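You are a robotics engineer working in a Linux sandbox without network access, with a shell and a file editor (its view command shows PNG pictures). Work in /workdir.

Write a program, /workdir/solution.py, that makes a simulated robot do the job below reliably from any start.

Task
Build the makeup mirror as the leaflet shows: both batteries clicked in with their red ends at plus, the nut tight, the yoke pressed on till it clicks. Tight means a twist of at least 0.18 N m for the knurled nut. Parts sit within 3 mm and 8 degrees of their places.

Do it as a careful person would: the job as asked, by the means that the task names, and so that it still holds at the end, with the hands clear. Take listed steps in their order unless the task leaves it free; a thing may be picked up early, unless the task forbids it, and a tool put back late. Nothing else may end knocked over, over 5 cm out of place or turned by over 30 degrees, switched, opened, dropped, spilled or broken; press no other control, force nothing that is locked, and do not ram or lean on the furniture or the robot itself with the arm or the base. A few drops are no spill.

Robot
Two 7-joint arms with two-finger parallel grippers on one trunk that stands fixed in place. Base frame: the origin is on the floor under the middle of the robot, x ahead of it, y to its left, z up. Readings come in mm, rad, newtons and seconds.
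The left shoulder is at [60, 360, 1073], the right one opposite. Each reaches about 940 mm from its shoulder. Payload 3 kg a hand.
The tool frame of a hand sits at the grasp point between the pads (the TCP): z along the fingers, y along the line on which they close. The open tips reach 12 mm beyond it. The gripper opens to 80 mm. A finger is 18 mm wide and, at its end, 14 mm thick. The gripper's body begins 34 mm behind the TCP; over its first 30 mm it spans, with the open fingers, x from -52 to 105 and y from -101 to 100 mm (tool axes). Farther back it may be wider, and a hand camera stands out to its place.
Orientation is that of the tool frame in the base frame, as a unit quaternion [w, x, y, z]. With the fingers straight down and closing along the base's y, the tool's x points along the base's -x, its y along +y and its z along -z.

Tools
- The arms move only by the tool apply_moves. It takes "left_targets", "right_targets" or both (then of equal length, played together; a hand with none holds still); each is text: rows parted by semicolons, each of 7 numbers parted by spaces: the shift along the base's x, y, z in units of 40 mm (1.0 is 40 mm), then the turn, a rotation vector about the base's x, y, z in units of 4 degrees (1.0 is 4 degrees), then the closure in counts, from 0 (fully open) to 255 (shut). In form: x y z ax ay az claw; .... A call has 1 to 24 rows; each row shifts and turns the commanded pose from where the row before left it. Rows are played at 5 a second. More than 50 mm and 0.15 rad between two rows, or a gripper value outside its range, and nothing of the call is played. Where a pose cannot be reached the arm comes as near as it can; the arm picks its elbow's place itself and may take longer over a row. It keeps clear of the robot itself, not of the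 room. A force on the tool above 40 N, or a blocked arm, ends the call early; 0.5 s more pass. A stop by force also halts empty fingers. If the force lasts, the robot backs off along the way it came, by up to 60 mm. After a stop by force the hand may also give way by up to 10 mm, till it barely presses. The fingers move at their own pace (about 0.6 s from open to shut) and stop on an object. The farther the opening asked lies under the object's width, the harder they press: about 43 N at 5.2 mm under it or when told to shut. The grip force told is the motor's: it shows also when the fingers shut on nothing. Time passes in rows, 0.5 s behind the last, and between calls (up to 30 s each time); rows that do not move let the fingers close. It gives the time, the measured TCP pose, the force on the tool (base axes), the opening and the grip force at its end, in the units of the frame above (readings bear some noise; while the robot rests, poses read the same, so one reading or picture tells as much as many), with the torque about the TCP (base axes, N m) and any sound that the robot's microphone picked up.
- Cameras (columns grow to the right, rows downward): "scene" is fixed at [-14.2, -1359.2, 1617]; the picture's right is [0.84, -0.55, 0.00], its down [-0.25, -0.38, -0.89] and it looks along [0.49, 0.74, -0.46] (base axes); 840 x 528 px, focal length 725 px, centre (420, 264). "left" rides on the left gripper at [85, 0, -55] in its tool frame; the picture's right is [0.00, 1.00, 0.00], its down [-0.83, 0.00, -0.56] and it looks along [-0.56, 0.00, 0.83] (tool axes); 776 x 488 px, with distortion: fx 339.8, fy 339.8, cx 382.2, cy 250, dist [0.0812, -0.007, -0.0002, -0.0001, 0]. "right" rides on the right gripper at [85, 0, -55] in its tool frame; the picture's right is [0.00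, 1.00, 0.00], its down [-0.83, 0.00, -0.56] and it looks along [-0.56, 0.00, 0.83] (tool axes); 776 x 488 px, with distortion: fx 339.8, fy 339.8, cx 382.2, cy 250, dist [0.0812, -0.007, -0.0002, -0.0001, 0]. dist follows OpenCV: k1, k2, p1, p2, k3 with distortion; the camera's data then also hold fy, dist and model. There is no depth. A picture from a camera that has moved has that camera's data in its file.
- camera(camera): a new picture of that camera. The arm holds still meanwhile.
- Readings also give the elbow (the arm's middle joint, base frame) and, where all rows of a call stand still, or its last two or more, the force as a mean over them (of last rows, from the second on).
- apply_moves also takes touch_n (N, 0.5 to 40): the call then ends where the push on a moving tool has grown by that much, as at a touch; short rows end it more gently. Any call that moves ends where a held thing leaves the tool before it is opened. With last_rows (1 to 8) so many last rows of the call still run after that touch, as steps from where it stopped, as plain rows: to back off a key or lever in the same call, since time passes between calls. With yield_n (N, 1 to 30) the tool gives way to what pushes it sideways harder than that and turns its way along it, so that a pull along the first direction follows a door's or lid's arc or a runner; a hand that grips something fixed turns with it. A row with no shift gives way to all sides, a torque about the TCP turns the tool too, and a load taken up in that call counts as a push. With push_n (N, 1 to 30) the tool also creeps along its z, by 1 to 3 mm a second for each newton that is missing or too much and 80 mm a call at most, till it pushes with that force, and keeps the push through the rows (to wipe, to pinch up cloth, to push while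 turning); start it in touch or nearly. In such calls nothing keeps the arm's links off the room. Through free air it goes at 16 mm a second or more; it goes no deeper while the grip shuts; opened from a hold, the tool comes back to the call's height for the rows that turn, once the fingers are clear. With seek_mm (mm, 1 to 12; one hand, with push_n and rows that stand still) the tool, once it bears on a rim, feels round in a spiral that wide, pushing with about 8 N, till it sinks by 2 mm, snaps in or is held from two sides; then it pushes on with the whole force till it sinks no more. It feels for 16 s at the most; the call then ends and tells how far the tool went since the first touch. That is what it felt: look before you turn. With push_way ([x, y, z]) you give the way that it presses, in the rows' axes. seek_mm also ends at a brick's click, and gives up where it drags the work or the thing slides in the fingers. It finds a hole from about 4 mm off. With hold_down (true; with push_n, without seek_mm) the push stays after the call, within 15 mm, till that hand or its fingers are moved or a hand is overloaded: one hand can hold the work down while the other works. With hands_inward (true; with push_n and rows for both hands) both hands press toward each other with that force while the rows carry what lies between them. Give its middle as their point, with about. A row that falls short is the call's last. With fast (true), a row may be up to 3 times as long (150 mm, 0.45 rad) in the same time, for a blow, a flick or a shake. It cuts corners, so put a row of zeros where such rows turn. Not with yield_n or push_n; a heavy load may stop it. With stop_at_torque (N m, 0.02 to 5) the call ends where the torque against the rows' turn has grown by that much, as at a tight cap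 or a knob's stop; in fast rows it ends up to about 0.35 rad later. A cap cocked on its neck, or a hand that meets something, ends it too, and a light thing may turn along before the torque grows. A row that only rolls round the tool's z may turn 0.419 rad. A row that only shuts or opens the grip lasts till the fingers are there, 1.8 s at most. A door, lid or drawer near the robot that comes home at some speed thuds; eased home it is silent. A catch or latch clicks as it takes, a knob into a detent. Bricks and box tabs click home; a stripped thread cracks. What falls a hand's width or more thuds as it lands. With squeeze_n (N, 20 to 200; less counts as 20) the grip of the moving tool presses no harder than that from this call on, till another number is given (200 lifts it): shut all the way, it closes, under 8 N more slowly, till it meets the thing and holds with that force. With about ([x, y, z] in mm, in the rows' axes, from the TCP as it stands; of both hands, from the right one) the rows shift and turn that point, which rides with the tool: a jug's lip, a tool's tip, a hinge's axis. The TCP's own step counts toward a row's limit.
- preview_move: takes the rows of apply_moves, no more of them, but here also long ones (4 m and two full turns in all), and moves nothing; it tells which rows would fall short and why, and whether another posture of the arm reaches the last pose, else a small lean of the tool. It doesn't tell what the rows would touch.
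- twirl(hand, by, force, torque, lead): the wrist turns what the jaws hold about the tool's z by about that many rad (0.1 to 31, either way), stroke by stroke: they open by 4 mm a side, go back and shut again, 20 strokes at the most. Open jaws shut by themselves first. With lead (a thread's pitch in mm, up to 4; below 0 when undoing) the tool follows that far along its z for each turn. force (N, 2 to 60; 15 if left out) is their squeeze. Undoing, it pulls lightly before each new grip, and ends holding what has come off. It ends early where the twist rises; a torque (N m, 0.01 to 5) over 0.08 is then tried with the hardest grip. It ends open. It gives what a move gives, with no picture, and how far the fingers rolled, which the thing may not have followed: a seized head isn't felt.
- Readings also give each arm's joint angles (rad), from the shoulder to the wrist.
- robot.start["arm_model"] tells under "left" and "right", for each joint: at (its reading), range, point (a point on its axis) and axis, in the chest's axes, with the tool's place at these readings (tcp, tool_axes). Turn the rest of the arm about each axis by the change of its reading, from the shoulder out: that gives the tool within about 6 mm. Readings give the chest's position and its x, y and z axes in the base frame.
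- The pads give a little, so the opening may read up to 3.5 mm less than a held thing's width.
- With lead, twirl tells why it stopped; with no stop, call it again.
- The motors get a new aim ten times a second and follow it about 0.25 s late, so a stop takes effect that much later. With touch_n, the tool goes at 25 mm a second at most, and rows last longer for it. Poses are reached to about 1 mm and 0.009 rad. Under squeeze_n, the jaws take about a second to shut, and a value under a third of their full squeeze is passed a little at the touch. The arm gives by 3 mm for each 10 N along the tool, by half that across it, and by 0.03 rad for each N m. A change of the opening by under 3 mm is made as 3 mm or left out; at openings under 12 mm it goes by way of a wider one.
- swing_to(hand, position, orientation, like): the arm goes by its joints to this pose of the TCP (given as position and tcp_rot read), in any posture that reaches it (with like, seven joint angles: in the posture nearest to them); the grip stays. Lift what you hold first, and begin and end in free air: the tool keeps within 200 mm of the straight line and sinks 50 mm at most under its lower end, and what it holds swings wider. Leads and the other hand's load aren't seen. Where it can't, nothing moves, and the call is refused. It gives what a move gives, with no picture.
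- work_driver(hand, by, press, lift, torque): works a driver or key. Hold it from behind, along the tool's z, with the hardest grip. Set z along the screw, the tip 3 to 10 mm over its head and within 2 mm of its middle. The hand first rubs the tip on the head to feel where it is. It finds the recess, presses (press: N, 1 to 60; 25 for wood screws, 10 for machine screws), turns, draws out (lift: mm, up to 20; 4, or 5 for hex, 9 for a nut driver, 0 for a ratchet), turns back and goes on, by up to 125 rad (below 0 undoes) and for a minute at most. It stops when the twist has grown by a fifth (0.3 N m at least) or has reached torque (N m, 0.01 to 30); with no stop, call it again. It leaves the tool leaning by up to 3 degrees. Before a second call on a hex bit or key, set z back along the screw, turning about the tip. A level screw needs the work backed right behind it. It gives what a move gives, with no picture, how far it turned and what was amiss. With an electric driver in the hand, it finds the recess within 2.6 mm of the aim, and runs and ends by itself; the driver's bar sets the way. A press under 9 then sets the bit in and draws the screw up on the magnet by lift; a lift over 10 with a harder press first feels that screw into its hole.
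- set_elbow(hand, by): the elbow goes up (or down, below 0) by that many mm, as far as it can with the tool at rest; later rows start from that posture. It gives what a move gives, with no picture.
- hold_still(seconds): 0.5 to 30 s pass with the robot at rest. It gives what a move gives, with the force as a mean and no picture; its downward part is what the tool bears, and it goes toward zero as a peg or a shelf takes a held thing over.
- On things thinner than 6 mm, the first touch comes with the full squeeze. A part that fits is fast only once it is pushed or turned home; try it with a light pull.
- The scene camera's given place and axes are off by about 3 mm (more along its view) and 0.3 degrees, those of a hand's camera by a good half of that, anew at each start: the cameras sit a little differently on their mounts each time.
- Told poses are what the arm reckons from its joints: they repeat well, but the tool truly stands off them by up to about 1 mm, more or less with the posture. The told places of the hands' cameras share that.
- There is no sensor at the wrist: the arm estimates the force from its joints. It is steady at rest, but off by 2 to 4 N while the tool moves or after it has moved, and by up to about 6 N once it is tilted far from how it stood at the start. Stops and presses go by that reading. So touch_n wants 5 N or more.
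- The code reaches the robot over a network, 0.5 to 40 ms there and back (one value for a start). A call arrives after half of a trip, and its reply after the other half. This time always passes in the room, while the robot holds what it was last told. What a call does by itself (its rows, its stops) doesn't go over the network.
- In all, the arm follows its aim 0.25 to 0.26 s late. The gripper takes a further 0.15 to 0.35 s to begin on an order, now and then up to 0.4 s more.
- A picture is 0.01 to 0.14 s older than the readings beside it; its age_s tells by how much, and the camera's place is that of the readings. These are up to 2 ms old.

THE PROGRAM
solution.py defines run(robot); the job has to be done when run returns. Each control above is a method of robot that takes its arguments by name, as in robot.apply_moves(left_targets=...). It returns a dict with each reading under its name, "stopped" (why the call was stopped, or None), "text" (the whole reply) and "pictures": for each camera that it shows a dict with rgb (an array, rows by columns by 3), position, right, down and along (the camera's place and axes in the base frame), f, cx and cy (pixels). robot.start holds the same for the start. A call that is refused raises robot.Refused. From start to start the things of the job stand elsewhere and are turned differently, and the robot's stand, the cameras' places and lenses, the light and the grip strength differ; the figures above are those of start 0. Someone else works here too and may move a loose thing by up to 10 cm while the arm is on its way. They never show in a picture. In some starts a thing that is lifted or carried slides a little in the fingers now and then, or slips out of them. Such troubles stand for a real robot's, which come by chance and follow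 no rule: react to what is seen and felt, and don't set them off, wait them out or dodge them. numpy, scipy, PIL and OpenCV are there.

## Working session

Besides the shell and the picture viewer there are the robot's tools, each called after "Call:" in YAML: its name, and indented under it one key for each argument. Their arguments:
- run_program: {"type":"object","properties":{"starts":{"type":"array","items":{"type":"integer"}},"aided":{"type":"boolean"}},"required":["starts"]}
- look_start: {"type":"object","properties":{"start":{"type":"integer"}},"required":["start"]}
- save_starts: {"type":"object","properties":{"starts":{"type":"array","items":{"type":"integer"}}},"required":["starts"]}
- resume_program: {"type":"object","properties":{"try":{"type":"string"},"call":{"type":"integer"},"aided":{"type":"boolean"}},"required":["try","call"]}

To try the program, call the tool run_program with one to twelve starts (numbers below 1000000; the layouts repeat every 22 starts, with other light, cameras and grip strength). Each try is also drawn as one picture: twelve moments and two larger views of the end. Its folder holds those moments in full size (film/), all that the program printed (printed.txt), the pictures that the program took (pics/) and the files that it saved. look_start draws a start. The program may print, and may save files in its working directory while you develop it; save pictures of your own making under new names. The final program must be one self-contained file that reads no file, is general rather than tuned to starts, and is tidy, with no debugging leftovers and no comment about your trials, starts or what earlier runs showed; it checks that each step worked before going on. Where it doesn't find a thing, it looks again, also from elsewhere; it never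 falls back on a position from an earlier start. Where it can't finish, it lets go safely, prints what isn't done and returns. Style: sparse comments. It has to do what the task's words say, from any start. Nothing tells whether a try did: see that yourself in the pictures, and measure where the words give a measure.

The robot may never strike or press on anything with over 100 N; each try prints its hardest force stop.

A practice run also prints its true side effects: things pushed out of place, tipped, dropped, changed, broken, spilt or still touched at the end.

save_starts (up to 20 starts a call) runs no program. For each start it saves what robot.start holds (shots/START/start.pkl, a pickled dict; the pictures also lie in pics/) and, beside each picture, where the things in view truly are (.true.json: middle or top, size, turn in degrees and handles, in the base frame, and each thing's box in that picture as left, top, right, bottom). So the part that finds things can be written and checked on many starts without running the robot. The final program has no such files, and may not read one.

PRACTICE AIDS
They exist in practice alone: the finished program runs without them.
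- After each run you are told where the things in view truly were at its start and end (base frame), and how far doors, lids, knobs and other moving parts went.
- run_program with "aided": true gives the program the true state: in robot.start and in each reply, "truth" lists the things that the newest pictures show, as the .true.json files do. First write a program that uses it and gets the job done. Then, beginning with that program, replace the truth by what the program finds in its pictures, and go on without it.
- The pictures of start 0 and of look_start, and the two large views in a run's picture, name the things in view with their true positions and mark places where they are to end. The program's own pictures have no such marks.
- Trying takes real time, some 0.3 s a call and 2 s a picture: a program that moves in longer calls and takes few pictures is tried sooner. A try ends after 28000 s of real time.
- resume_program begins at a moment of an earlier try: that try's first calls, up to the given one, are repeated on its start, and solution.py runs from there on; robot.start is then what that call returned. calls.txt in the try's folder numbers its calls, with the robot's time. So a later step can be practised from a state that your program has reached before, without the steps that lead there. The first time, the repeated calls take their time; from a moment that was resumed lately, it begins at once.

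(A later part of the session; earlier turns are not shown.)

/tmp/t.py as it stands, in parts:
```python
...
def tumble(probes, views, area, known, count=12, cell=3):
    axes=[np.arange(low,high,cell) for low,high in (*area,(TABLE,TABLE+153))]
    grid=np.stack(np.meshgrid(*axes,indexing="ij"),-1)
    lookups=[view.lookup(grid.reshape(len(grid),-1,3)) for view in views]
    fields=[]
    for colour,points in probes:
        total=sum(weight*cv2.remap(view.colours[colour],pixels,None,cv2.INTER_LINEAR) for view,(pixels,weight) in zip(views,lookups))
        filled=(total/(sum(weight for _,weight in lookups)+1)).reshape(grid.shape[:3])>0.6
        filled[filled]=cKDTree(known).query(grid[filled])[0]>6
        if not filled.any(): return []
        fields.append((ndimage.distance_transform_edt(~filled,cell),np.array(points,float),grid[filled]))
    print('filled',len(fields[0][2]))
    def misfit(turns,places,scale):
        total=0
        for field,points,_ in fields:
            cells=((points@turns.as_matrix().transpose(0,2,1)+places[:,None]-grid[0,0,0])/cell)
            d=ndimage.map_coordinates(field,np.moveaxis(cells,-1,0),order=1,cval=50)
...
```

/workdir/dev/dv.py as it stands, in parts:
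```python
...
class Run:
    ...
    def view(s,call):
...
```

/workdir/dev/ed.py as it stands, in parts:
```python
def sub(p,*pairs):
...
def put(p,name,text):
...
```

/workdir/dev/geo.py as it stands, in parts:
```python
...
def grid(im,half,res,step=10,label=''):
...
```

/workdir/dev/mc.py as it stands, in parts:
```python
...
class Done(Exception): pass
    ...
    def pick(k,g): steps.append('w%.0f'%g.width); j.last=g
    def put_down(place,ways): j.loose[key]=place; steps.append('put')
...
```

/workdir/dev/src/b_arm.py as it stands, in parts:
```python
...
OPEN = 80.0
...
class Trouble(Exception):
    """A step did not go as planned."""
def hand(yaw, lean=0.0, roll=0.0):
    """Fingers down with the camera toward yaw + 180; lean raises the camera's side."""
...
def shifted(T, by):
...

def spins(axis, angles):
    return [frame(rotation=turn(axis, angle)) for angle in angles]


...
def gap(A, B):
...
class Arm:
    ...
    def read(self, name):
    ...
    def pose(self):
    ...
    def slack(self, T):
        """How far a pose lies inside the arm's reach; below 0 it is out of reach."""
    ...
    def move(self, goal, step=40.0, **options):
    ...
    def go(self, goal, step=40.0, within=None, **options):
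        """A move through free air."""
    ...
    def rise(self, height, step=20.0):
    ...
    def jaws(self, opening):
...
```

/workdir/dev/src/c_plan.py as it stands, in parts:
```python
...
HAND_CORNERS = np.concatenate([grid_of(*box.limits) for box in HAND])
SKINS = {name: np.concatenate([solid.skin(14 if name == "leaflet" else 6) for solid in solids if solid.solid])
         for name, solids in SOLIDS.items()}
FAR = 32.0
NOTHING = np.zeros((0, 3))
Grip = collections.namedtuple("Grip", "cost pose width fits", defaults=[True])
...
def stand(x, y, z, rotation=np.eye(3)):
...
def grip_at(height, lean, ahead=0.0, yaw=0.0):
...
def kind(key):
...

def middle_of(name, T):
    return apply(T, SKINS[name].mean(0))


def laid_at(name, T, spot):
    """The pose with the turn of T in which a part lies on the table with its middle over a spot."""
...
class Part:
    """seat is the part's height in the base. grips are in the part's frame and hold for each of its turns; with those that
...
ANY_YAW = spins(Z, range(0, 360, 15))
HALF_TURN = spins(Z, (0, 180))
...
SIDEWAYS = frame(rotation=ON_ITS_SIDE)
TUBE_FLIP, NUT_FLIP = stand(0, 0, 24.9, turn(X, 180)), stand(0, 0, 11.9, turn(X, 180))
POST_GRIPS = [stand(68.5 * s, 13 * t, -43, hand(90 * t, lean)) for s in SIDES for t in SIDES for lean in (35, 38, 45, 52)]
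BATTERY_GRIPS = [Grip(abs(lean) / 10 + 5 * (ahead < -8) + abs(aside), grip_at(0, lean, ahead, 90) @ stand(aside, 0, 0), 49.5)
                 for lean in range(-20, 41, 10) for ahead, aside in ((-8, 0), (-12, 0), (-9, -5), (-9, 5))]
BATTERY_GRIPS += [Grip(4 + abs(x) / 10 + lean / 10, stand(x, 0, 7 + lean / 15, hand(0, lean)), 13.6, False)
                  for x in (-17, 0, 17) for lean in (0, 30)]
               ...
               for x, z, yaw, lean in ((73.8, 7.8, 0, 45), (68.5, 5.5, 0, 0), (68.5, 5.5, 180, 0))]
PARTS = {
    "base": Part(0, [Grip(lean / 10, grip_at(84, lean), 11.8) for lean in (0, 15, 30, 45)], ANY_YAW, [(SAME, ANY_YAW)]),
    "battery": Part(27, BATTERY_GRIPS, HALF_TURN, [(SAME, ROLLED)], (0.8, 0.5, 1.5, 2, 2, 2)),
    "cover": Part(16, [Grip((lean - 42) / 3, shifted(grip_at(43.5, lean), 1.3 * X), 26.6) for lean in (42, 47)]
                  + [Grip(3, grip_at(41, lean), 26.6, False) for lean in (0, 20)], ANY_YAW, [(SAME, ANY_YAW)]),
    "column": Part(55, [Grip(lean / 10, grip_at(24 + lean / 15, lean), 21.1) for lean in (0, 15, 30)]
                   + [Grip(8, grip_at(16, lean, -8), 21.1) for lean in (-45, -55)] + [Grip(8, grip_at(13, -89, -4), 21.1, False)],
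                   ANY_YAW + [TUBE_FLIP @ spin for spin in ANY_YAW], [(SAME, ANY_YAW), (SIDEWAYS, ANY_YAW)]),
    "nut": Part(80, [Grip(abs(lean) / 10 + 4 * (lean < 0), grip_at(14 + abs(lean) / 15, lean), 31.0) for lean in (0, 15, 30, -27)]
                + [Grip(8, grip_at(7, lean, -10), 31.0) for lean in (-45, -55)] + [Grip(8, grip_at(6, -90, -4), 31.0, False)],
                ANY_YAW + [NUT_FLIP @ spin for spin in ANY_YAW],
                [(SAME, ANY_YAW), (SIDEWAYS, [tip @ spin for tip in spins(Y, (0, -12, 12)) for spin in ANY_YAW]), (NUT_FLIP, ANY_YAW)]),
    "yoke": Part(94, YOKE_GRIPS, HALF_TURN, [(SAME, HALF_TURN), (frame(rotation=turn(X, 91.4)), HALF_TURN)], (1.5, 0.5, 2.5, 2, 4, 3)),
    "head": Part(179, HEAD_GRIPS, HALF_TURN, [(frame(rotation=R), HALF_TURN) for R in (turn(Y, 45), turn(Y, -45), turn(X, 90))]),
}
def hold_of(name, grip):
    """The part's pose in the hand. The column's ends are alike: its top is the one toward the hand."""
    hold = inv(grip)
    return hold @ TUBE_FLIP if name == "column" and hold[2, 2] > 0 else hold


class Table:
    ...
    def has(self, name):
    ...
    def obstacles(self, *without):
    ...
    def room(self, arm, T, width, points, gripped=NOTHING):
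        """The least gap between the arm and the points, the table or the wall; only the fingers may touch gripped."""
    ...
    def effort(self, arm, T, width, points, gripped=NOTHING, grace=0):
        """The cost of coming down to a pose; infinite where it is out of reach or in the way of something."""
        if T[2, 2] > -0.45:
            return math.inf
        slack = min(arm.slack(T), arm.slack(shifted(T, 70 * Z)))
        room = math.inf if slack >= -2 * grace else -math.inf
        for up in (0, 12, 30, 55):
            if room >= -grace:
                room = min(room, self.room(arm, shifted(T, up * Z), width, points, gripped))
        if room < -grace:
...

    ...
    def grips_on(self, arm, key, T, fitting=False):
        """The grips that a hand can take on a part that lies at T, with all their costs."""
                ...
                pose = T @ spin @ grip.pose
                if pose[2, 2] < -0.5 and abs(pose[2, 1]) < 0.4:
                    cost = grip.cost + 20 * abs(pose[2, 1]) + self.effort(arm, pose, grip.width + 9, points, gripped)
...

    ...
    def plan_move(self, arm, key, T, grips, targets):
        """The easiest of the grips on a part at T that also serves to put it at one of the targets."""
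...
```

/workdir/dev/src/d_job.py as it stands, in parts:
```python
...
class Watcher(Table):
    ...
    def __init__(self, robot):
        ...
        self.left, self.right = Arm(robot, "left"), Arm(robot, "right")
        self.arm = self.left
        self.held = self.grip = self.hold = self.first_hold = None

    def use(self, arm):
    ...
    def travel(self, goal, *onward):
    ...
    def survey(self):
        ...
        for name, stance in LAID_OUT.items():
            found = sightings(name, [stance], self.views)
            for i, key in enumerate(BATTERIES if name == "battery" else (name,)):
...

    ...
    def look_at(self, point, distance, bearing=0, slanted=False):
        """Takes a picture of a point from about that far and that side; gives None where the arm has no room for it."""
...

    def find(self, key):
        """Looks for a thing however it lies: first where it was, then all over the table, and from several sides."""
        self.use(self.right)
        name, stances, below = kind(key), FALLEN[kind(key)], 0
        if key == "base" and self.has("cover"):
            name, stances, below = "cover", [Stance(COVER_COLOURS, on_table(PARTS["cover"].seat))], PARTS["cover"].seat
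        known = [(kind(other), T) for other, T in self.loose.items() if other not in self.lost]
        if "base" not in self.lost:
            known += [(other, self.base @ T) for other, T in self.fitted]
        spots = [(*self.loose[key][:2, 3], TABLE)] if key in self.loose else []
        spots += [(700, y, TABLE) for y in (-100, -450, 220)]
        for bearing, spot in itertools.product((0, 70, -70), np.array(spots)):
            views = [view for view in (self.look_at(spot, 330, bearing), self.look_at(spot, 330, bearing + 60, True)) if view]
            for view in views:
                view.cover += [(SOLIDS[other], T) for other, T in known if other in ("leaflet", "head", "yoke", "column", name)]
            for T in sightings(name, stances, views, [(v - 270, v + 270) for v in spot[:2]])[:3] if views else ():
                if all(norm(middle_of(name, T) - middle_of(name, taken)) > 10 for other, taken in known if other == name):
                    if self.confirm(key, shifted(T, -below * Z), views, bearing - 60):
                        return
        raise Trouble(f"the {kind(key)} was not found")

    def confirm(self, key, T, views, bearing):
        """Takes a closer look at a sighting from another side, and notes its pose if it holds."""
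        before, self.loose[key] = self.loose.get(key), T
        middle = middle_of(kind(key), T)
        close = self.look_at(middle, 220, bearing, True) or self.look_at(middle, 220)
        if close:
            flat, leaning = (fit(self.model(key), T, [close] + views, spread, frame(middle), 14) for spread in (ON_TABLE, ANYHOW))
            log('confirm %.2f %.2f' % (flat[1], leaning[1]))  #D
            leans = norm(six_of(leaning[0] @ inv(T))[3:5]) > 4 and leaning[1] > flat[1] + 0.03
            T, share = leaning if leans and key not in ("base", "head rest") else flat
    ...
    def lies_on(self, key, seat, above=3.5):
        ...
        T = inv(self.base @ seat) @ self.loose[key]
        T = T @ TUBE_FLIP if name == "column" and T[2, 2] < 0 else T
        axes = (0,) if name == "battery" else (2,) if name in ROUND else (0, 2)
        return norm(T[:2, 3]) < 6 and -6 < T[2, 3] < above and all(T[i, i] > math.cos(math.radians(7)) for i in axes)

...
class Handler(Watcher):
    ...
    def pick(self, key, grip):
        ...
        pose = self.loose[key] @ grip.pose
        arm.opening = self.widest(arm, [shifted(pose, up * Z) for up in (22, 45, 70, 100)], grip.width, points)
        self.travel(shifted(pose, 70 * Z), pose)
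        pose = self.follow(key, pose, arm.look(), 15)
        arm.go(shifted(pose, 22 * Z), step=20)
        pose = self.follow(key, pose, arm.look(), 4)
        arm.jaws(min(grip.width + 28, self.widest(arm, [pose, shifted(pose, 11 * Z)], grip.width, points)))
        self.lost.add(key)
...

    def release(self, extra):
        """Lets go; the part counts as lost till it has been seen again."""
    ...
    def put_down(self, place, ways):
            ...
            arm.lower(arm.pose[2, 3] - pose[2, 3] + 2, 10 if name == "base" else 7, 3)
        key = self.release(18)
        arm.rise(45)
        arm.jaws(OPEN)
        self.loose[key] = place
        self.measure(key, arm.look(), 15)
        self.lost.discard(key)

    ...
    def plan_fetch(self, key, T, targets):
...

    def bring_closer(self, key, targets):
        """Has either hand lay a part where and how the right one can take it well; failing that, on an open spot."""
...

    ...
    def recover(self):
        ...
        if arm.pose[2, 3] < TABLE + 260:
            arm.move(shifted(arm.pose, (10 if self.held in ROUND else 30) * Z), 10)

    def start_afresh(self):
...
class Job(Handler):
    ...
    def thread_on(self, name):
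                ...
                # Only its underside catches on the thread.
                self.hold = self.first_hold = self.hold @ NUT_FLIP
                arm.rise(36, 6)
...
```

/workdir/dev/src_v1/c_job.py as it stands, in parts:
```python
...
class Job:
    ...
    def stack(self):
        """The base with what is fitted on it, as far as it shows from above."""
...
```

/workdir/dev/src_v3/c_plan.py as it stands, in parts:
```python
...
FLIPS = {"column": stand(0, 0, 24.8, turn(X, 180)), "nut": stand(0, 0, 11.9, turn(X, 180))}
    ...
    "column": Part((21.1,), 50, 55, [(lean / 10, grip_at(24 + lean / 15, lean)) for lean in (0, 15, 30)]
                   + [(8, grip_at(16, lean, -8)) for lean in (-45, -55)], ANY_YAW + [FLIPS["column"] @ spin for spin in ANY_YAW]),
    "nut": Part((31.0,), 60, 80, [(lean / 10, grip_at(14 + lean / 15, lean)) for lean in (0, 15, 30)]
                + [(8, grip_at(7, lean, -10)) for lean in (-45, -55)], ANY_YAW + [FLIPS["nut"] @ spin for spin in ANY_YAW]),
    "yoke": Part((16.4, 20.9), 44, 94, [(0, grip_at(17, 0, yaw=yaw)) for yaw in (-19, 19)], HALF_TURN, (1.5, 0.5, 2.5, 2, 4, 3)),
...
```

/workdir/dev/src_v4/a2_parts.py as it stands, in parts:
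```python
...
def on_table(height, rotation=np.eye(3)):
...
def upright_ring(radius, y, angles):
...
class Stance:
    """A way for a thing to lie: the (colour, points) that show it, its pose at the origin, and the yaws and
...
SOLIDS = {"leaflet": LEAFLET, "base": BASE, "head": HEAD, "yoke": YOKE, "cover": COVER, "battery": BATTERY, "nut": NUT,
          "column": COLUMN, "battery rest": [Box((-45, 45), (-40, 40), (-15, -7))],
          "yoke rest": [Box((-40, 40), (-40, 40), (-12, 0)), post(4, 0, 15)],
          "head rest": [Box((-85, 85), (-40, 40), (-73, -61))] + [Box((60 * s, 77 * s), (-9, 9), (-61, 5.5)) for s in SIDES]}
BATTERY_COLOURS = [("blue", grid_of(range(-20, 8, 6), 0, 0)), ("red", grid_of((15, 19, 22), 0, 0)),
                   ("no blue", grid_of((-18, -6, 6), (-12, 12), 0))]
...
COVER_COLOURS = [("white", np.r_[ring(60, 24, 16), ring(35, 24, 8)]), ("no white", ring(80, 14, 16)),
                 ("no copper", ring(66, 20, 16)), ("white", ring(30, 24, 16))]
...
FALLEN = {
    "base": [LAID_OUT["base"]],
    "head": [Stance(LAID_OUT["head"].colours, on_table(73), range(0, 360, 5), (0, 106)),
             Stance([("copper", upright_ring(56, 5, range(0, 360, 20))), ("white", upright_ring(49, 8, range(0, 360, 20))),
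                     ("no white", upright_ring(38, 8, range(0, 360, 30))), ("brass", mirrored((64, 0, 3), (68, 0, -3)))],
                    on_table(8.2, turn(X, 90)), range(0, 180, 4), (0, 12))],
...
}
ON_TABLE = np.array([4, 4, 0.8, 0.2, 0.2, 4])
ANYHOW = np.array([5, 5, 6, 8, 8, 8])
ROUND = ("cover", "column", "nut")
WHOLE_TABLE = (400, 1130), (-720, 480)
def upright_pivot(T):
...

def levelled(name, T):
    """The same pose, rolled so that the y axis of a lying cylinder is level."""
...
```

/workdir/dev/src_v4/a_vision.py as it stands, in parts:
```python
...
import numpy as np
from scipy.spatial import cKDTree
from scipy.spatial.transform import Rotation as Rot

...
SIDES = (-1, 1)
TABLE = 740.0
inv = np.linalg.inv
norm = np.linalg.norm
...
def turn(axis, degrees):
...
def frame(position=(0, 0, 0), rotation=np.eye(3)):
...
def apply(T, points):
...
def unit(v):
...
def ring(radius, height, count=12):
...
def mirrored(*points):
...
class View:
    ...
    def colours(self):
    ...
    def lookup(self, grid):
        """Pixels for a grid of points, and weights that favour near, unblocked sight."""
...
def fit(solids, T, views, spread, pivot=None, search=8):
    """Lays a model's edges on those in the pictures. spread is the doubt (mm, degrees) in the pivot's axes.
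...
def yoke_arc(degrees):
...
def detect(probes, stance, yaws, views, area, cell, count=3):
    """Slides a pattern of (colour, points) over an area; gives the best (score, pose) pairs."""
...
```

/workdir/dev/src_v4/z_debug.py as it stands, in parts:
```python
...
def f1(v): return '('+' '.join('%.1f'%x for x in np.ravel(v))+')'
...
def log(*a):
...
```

View /tmp/a.png

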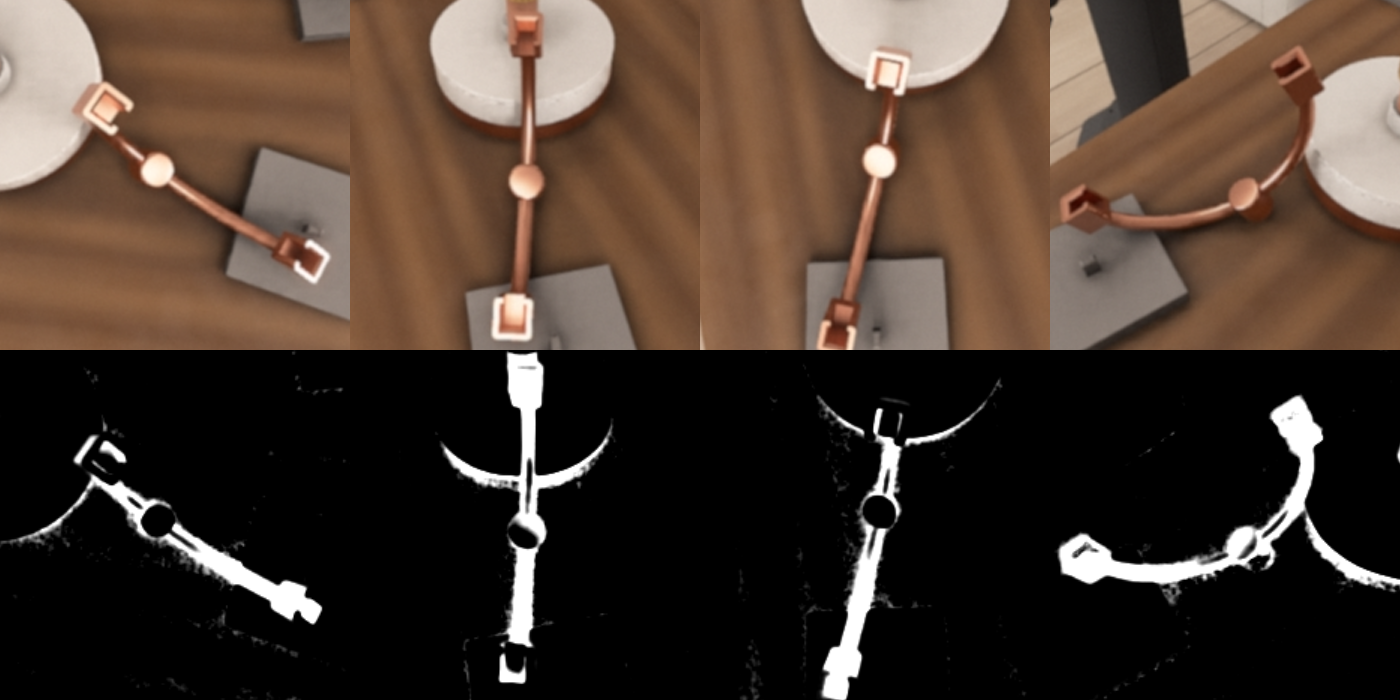

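```bash
cd /workdir; python3 - <<'E'
s=open('/tmp/t.py').read()
s=s.replace('''        total=sum(weight*cv2.remap(view.colours[colour],pixels,None,cv2.INTER_LINEAR) for view,(pixels,weight) in zip(views,lookups))
        filled=(total/(sum(weight for _,weight in lookups)+1)).reshape(grid.shape[:3])>0.6
''','''        filled=(votes(colour)>0.45*seen+0.2)&(votes("wood")<0.7)&(seen>1)
''').replace('''    fields=[]
''','''    fields=[]
    seen=sum(weight>0 for _,weight in lookups).reshape(grid.shape[:3])
    def votes(colour): return sum((weight>0)*cv2.remap(view.colours[colour],pixels,None,cv2.INTER_LINEAR) for view,(pixels,weight) in zip(views,lookups)).reshape(grid.shape[:3])
''')
open('/tmp/t.py','w').write(s)
E
python3 /tmp/t.py
```

```text
filled 4106
033_start22 2 1.4s 86 ['0.98 0.63 d1.9 t88', '0.98 0.62 d2.0 t88', '0.98 0.63 d2.0 t88', '0.95 0.62 d2.0 t88', '0.94 0.39 d10.5 t93']
filled 5013
033_start22 3 2.1s 86 ['0.97 0.61 d2.8 t86', '0.96 0.66 d2.1 t87', '0.95 0.66 d2.3 t87', '0.94 0.65 d2.2 t88', '0.93 0.65 d2.3 t87']
filled 4460
033_start22 4 2.1s 86 ['0.98 0.64 d2.1 t88', '0.98 0.65 d2.0 t88', '0.98 0.64 d2.1 t88', '0.97 0.64 d2.4 t87', '0.97 0.61 d3.0 t86']
filled 3768
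033_start27 2 1.6s 107 ['1.00 0.63 d1.5 t107', '1.00 0.63 d1.5 t107', '1.00 0.63 d1.5 t107', '1.00 0.63 d1.5 t107', '1.00 0.63 d1.5 t107']
filled 4971
033_start27 3 2.0s 107 ['1.00 0.63 d0.6 t107', '1.00 0.63 d0.5 t107', '1.00 0.63 d0.6 t107', '1.00 0.63 d0.9 t107', '1.00 0.63 d0.3 t107']
filled 3633
033_start27 4 2.3s 107 ['1.00 0.58 d0.7 t107', '1.00 0.57 d0.7 t107', '1.00 0.58 d0.4 t107', '1.00 0.58 d0.7 t107', '1.00 0.57 d0.5 t107']
filled 3002
033_start3 2 1.3s 28 ['0.87 0.45 d6.1 t30', '0.87 0.40 d11.5 t35', '0.86 0.36 d3.7 t7', '0.86 0.42 d9.2 t32', '0.86 0.35 d5.6 t8']
filled 3988
033_start3 3 1.7s 28 ['0.95 0.24 d26.6 t35', '0.94 0.28 d28.0 t37', '0.94 0.28 d40.1 t49', '0.93 0.25 d38.5 t56', '0.93 0.30 d45.4 t71']
filled 2041
033_start3 4 2.0s 28 ['0.90 0.63 d1.6 t29', '0.89 0.38 d7.2 t43', '0.89 0.63 d1.6 t29', '0.88 0.63 d1.7 t29', '0.88 0.38 d7.2 t43']
filled 6612
033_start7 2 1.3s 128 ['1.00 0.61 d2.6 t128', '1.00 0.61 d2.7 t128', '1.00 0.61 d2.6 t128', '1.00 0.61 d2.6 t128', '1.00 0.61 d2.7 t128']
filled 5740
033_start7 3 1.7s 128 ['1.00 0.58 d2.8 t128', '1.00 0.58 d2.8 t128', '1.00 0.59 d2.8 t128', '1.00 0.58 d2.8 t128', '1.00 0.58 d2.8 t128']
filled 4919
033_start7 4 2.0s 128 ['1.00 0.57 d2.5 t128', '1.00 0.57 d2.7 t128', '1.00 0.55 d1.9 t129', '1.00 0.56 d2.8 t128', '1.00 0.57 d1.8 t128']
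```

```bash
cd /workdir; python3 - <<'E'
import sys; sys.path.insert(0,'dev')
from ed import *
sub('a_vision','from scipy.spatial import cKDTree\n','from scipy import ndimage\nfrom scipy.spatial import cKDTree\n')
s=open('dev/src/a_vision.py').read()
s+='''

def carve(colours, views, area, known, cell=3):
    """A grid over an area, and for each colour the cells that show it and lie off the known points."""
    grid = np.stack(np.meshgrid(*[np.arange(*limits, cell) for limits in (*area, (TABLE, TABLE + 51 * cell))], indexing="ij"), -1)
    lookups = [view.lookup(grid.reshape(len(grid), -1, 3)) for view in views]
    seen = sum(weight > 0 for _, weight in lookups).reshape(grid.shape[:3])

    def votes(colour):
        return sum((weight > 0) * cv2.remap(view.colours[colour], pixels, None, cv2.INTER_LINEAR)
                   for view, (pixels, weight) in zip(views, lookups)).reshape(seen.shape)

    possible = (votes("wood") < 0.7) & (seen > 1)
    shapes = [possible & (votes(colour) > 0.45 * seen + 0.2) for colour in colours]
    for shape in shapes:
        shape[shape] = known.query(grid[shape], distance_upper_bound=6)[0] > 5
    return grid, shapes


def detect_tilted(probes, views, area, known, count=8, cell=3):
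    """A seeded random search for a pattern of (colour, points) at any tilt; gives the best (score, pose) pairs."""
    grid, shapes = carve([colour for colour, _ in probes], views, area, known, cell)
    if not all(shape.any() for shape in shapes):
        return []
    fields = [ndimage.distance_transform_edt(~shape, cell) for shape in shapes]
    middle = np.mean(probes[0][1], 0)
    patterns = [points - middle for _, points in probes]

    def misfit(turns, places, scale):
        cells = [(points @ turns.as_matrix().transpose(0, 2, 1) + places[:, None] - grid[0, 0, 0]) / cell for points in patterns]
        gaps = [ndimage.map_coordinates(field, np.moveaxis(at, -1, 0), order=1, cval=50) for field, at in zip(fields, cells)]
        return np.mean([(gap ** 2 / (gap ** 2 + scale ** 2)).mean(1) for gap in gaps], 0)

    dice, size = np.random.default_rng(0), norm(patterns[0], axis=1).max()
    turns = Rot.random(8000, dice)
    places = dice.choice(grid[shapes[0]], len(turns)) - turns.apply(dice.choice(patterns[0], len(turns)))
    for scale in (20, 12, 7, 4, 2.5):
        costs = misfit(turns, places, scale)
        for _ in range(14):
            steps = 0.5 * scale * dice.random((len(turns), 1)) * dice.normal(size=(2, len(turns), 3))
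            new_turns, new_places = Rot.from_rotvec(1.5 * steps[0] / size) * turns, places + steps[1]
            new_costs = misfit(new_turns, new_places, scale)
            better = (new_costs < costs)[:, None]
            turns = Rot.from_quat(np.where(better, new_turns.as_quat(), turns.as_quat()))
            places, costs = np.where(better, new_places, places), np.minimum(new_costs, costs)
        best = np.argsort(costs)[:len(costs) // 3]
        turns, places, costs = turns[best], places[best], costs[best]
    return [(1 - cost, frame(place - R @ middle, R)) for cost, place, R in zip(costs[:count], places, turns.as_matrix())]
'''
open('dev/src/a_vision.py','w').write(s)
sub('a2_parts','''ON_TABLE = np''','''TILTED = {
    "head": [("copper", upright_ring(56, 4, range(0, 360, 20))), ("white", upright_ring(49, 8, range(0, 360, 20))),
             ("brass", mirrored((65, 0, 0)))],
    "yoke": [("copper", [yoke_arc(a) for a in range(-75, 76, 10)] + mirrored((68, 0, 75), (68, 0, 87), (4, 0, 4), (4, 0, 17)))],
    "cover": [("white", np.r_[ring(62, 22), ring(62, 4), ring(35, 23, 6), ring(10, 37, 6)])],
    "battery": BATTERY_COLOURS[:2],
    "nut": [("brass", np.r_[ring(14, 2), ring(14, 10)])],
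    "column": [("copper", np.r_[ring(9, 2), ring(9, 23)])],
}
SKINS = {name: np.concatenate([solid.skin(14 if name == "leaflet" else 6) for solid in solids if solid.solid])
         for name, solids in SOLIDS.items()}
ON_TABLE = np''')
sub('c_plan','''SKINS = {name: np.concatenate([solid.skin(14 if name == "leaflet" else 6) for solid in solids if solid.solid])
         for name, solids in SOLIDS.items()}
''','')
put('c_plan','middle_of','')
sub('a2_parts','def levelled(','''def middle_of(name, T):
    return apply(T, SKINS[name].mean(0))


def levelled(''')
put('a2_parts','sightings','''
def sightings(name, stances, views, area=WHOLE_TABLE, known=None):
    """The poses in which a thing seems to lie in an area, the likeliest first; also those in which it leans on known points."""
    found = []
    for stance, lift in [(stance, lift) for stance in stances for lift in stance.lifts]:
        for score, T in detect(stance.colours, shifted(stance.pose, lift * Z), stance.yaws, views, area, 3):
            if score > 0.6:
                near = sorted(views, key=lambda view: norm(view.eye - T[:3, 3]))[:4]
                T, share = fit(SOLIDS[name], T, near, ON_TABLE, upright_pivot(T))
                found.append((score ** 2 * share, T))
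    for score, T in detect_tilted(TILTED[name], views, area, known) if known and name in TILTED else ():
        T, share = fit(SOLIDS[name], T, views, ANYHOW, frame(middle_of(name, T)), 10)
        skin = apply(T, SKINS[name])
        if skin[:, 2].min() > TABLE - 4:
            found.append((score ** 2 * share * (0.8 if known.query(skin)[0].min() < 7 else 0.55), T))
    found.sort(key=lambda pair: -pair[0])
    log('sightings', name, ' '.join('%.2f %s z%.2f' % (m, f1(T[:3, 3]), T[2, 2]) for m, T in found[:4]))  #D
    poses = [T for merit, T in found if merit > 0.2]
    return [T for i, T in enumerate(poses) if all(norm(middle_of(name, T - better)[:2]) > 13 for better in poses[:i])]
''')
E
dev/mk x1; ls runs | grep -E "^02[79]|^030"; grep -c DROPPED runs/027*/log.txt | tr '\n' ' '
```

```text
1883 lines
027_start11
027_start12
027_start14
027_start18
027_start20
027_start21
029_start3
030_start13
runs/027_start11/log.txt:4 runs/027_start12/log.txt:1 runs/027_start14/log.txt:5 runs/027_start18/log.txt:3 runs/027_start20/log.txt:1 runs/027_start21/log.txt:1 
```

```bash
cd /workdir; python3 - <<'E'
import sys; sys.path.insert(0,'dev')
from ed import *
sub('a2_parts','''    return [T for i, T in enumerate(poses) if all(norm(middle_of(name, T - better)[:2]) > 13 for better in poses[:i])]''',
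'''    spots = np.array([middle_of(name, T)[:2] for T in poses])
    return [T for i, T in enumerate(poses) if (norm(spots[:i] - spots[i], axis=1) > 13).all()]''')
sub('b_arm','''def spins(''','''def lifted(T, by):
    """A hand pose drawn back as steeply as it can be without a finger crossing the gap between them."""
    return shifted(T, by * unit(Z - T[2, 1] * T[:3, 1]))


def spins(''')
s=open('dev/src/c_plan.py').read()
a=s.index('BATTERY_GRIPS += ['); b=s.index('PARTS = {')
s=s[:a]+'''BATTERY_GRIPS += [Grip(cost + abs(x) / 10 + lean / 10, stand(x, 0, height + math.sqrt(lean) / 2, hand(0, lean)), width, False)
                  for cost, height, width in ((4, 7, 13.6), (6, 11.5, 13.6), (12, 16.5, 10.5))
                  for x in (-19, -10, 0, 10, 19) for lean in (0, 15, 30)]
YOKE_GRIPS = [Grip(0, grip_at(17, 0, yaw=yaw), 20.9) for yaw in (-19, 19)]
YOKE_GRIPS += [Grip(4, shifted(grip_at(81, lean, -11, 90), 68 * s * X), 16.4, False) for s in SIDES for lean in (-45, -55)]
YOKE_GRIPS += [Grip(6 + abs(lean) / 20, frame(yoke_arc(angle), turn(Y, -angle) @ turn(X, roll)) @ grip_at(0, lean, -5 - abs(lean) / 11, yaw), 7.8, False)
               for angle in (25, 45, 65) for roll in range(0, 360, 30) for lean in (-45, 0, 45) for yaw in (0, 180)]
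HEAD_GRIPS = [Grip(abs(lean) / 10 + abs(around) / 15, frame(turn(Y, around) @ (47 * Z), hand(0, lean)), 16.0)
              for lean in range(-50, 51, 10) for around in (0, 20, 40, -20, -40) if lean * around >= 0]
HEAD_GRIPS += [Grip(8, frame(turn(Y, around) @ (47 * Z), hand(0, lean)), 16.0, False)
               for around in (-60, 60) for lean in (around / 2, around, around * 1.5)]
HEAD_GRIPS += [Grip(12, frame(rotation=turn(X, 90)) @ stand(x, 0, z, hand(yaw, lean)), 14.6, False)
               for x, z, yaw, lean in ((73.8, 7.8, 0, 45), (71, 7.5, 0, 22), (68.5, 5.5, 0, 0), (68.5, 5.5, 180, 0))]
HEAD_TURNS = HALF_TURN + [FLIPS["head"] @ spin for spin in HALF_TURN]
'''+s[b:]
open('dev/src/c_plan.py','w').write(s)
sub('c_plan','''TUBE_FLIP, NUT_FLIP = stand(0, 0, 24.9, turn(X, 180)), stand(0, 0, 11.9, turn(X, 180))
''','''FLIPS = {name: stand(0, 0, height, turn(X, 180)) for name, height in (("column", 24.9), ("nut", 11.9), ("head", 0))}
''',
'[TUBE_FLIP @ spin','[FLIPS["column"] @ spin','[NUT_FLIP @ spin','[FLIPS["nut"] @ spin','(NUT_FLIP, ANY_YAW)','(FLIPS["nut"], ANY_YAW)',
'''    "head": Part(179, HEAD_GRIPS, HALF_TURN, [(frame(rotation=R), HALF_TURN) for R in (turn(Y, 45), turn(Y, -45), turn(X, 90))]),''',
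'''    "head": Part(179, HEAD_GRIPS, HEAD_TURNS, [(lay, HEAD_TURNS) for lay in spins(Y, (0, 45, -45)) + spins(X, [90])]),''',
'''    """The part's pose in the hand. The column's ends are alike: its top is the one toward the hand."""
    hold = inv(grip)
    return hold @ TUBE_FLIP if name == "column" and hold[2, 2] > 0 else hold
''','''    """The part's pose in the hand. The column and the head are alike either way up: their top is toward the hand."""
    hold = inv(grip)
    return hold @ FLIPS[name] if name in ("column", "head") and hold[2, 2] > 0 else hold
''',
'arm.slack(shifted(T, 70 * Z)))','arm.slack(lifted(T, 70)))',
'self.room(arm, shifted(T, up * Z), width, points, gripped))','self.room(arm, lifted(T, up), width, points, gripped))',
'abs(pose[2, 1]) < 0.4:','abs(pose[2, 1]) < (0.4 if grip.fits and name != "head" else 0.75):')
sub('d_job','''        T = T @ TUBE_FLIP if name == "column" and T[2, 2] < 0 else T
''','''        T = T @ FLIPS[name] if name in ("column", "head") and T[2, 2] < 0 else T
''','self.hold @ NUT_FLIP','self.hold @ FLIPS["nut"]',
'[shifted(pose, up * Z) for up in (22, 45, 70, 100)]','[lifted(pose, up) for up in (22, 45, 70, 100)]',
'self.travel(shifted(pose, 70 * Z), pose)','self.travel(lifted(pose, 70), pose)',
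'arm.go(shifted(pose, 22 * Z), step=20)','arm.go(lifted(pose, 22), step=20)',
'[pose, shifted(pose, 11 * Z)]','[pose, lifted(pose, 11)]',
'''        key = self.release(18)
        arm.rise(45)
        arm.jaws(OPEN)
        self.loose[key] = place
''','''        key = self.release(18)
        arm.go(lifted(arm.pose, 45), step=20)
        arm.jaws(OPEN)
        self.loose[key] = place
''',
'''            arm.move(shifted(arm.pose, (10 if self.held in ROUND else 30) * Z), 10)
''','''            arm.move(shifted(arm.pose, (10 if self.held in ROUND else 30) * Z) if self.held else lifted(arm.pose, 30), 10)
''',
'''        self.arm = self.left
''','''        self.arm, self.searches = self.left, 0
''')
put('d_job','find','''
    def find(self, key):
        """Looks for a thing however it lies: first where it was, then all over the table, and from several sides."""
        self.use(self.right)
        name, stances, below = kind(key), FALLEN[kind(key)], 0
        supports = cKDTree(self.obstacles(*self.lost))
        if key == "base" and self.has("cover"):
            below, supports = PARTS["cover"].seat, None
            name, stances = "cover", [Stance(COVER_COLOURS, on_table(below))]
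        known = [(kind(other), T) for other, T in self.loose.items() if other not in self.lost]
        if "base" not in self.lost:
            known += [(other, self.base @ T) for other, T in self.fitted]
        cover = [(SOLIDS[other], T) for other, T in known if other in ("leaflet", "head", "yoke", "column", name)]
        spots = [(*self.loose[key][:2, 3], TABLE)] if key in self.loose else []
        self.searches += 1
        side = 23 * self.searches % 60 - 30
        for spot in np.array(spots + [(700, y, TABLE) for y in (-100, -450, 220)]):
            views = []
            for bearings in ((-60, 0, 60), (120, -120)):
                for bearing in bearings:
                    view = self.look_at(spot, 330, side + bearing, bearing != 0)
                    if view:
                        view.cover += cover
                        views.append(view)
                for T in sightings(name, stances, views, [(v - 270, v + 270) for v in spot[:2]], supports)[:3] if views else ():
                    if all(norm(middle_of(name, T) - middle_of(name, taken)) > 10 for other, taken in known if other == name):
                        if self.confirm(key, shifted(T, -below * Z), views, side + 30):
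                            return
        raise Trouble(f"the {kind(key)} was not found")
''')
put('d_job','bring_closer','''
    def plan_relay(self, arm, key, T, targets, moves, count=240):
        """The first of so many moves that leave a part where and how the right hand can take it well: a grip, a place and its ways.

        With no number of moves, it is one to any open spot."""
        grips = self.grips_on(arm, key, T)
        options = self.places(key, T[:3, 3]) if moves == 1 else self.places(key, (620, -300, 0), 20 if moves else 45)
        for place, ways in itertools.islice(options, count if grips else 0):
            if moves == 1 and not self.grips_on(self.right, key, place, fitting=True) or not moves and gap(place, T)[0] < 60:
                continue
            grip = self.plan_move(arm, key, T, grips, ways).grip
            if grip and moves == 1 and self.plan_fetch(key, place, targets).cost > 25:
                continue
            if grip and (moves != 2 or self.plan_relay(self.right, key, place, targets, 1, 32)):
                return grip, place, ways
        return None

    def bring_closer(self, key, targets):
        for moves, arm in itertools.product((1, 2, None), (self.right, self.left)):
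            if self.grips_on(arm, key, self.loose[key]):
                self.use(arm)
                relay = self.plan_relay(arm, key, self.loose[key], targets, moves, 100 if moves == 2 else 240)
                if relay:
                    log('relay', arm.side, moves)  #D
                    self.pick(key, relay[0])
                    return self.put_down(*relay[1:])
        self.lost.add(key)
        raise Trouble(f"the {kind(key)} cannot be gripped where it is")
''')
E
dev/mk x1; sed -i 's/lays={.head.:lays\[2:\]/lays={"head":lays[3:]/' dev/mc.py; (timeout 560 python3 dev/mc.py head 2 5 > /tmp/mc1.txt 2>&1 &) ; timeout 560 python3 dev/mc.py yoke 2 5; cat /tmp/mc1.txt
```

```text
1912 lines
028_start19 yoke 0 FAIL  [ 643. -219.  751.] -77 4s
028_start19 yoke 0 FAIL  [ 619. -305.  751.] -17 3s
yoke (0, 'FAIL ') 2 t mean 3.0 max 3.5
yoke (0, 'w16 put w21') 14 t mean 1.1 max 2.7
yoke (0, 'w8 put w16 put w21') 9 t mean 3.4 max 4.5
yoke (0, 'w8 put w21') 3 t mean 1.7 max 3.4
028_start11 head 0 FAIL  [ 819. -341.  748.] 174 0s
```

```bash
cd /workdir; ls; ls dev dev/src; wc -l dev/src/*; cat /tmp/mc1.txt | tail -40; ps aux | grep python | head
```

```text
dev
pics
runs
shots
solution.py
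start0
dev:
build.py
dv.py
ed.py
geo.py
layouts.py
lg
lib0.py
lib1.py
mc.py
mk
mont.py
off.py
refine.py
slips.py
sm
src
src_v1
src_v2
src_v3
src_v4
views.py
vis0.py
vis1.py

dev/src:
a2_parts.py
a_vision.py
b_arm.py
c_plan.py
d_job.py
x1.py
x2.py
z_debug.py
  125 dev/src/a2_parts.py
  476 dev/src/a_vision.py
  205 dev/src/b_arm.py
  277 dev/src/c_plan.py
  763 dev/src/d_job.py
    9 dev/src/x1.py
   15 dev/src/x2.py
   57 dev/src/z_debug.py
 1927 total
028_start11 head 0 FAIL  [ 819. -341.  748.] 174 0s
agent     8544  0.0  0.0   7696  3208 ?        S    03:01   0:00 timeout 560 python3 dev/mc.py head 2 5
agent     8574  0.0  0.0   4320  2616 ?        S    03:03   0:00 grep python
```

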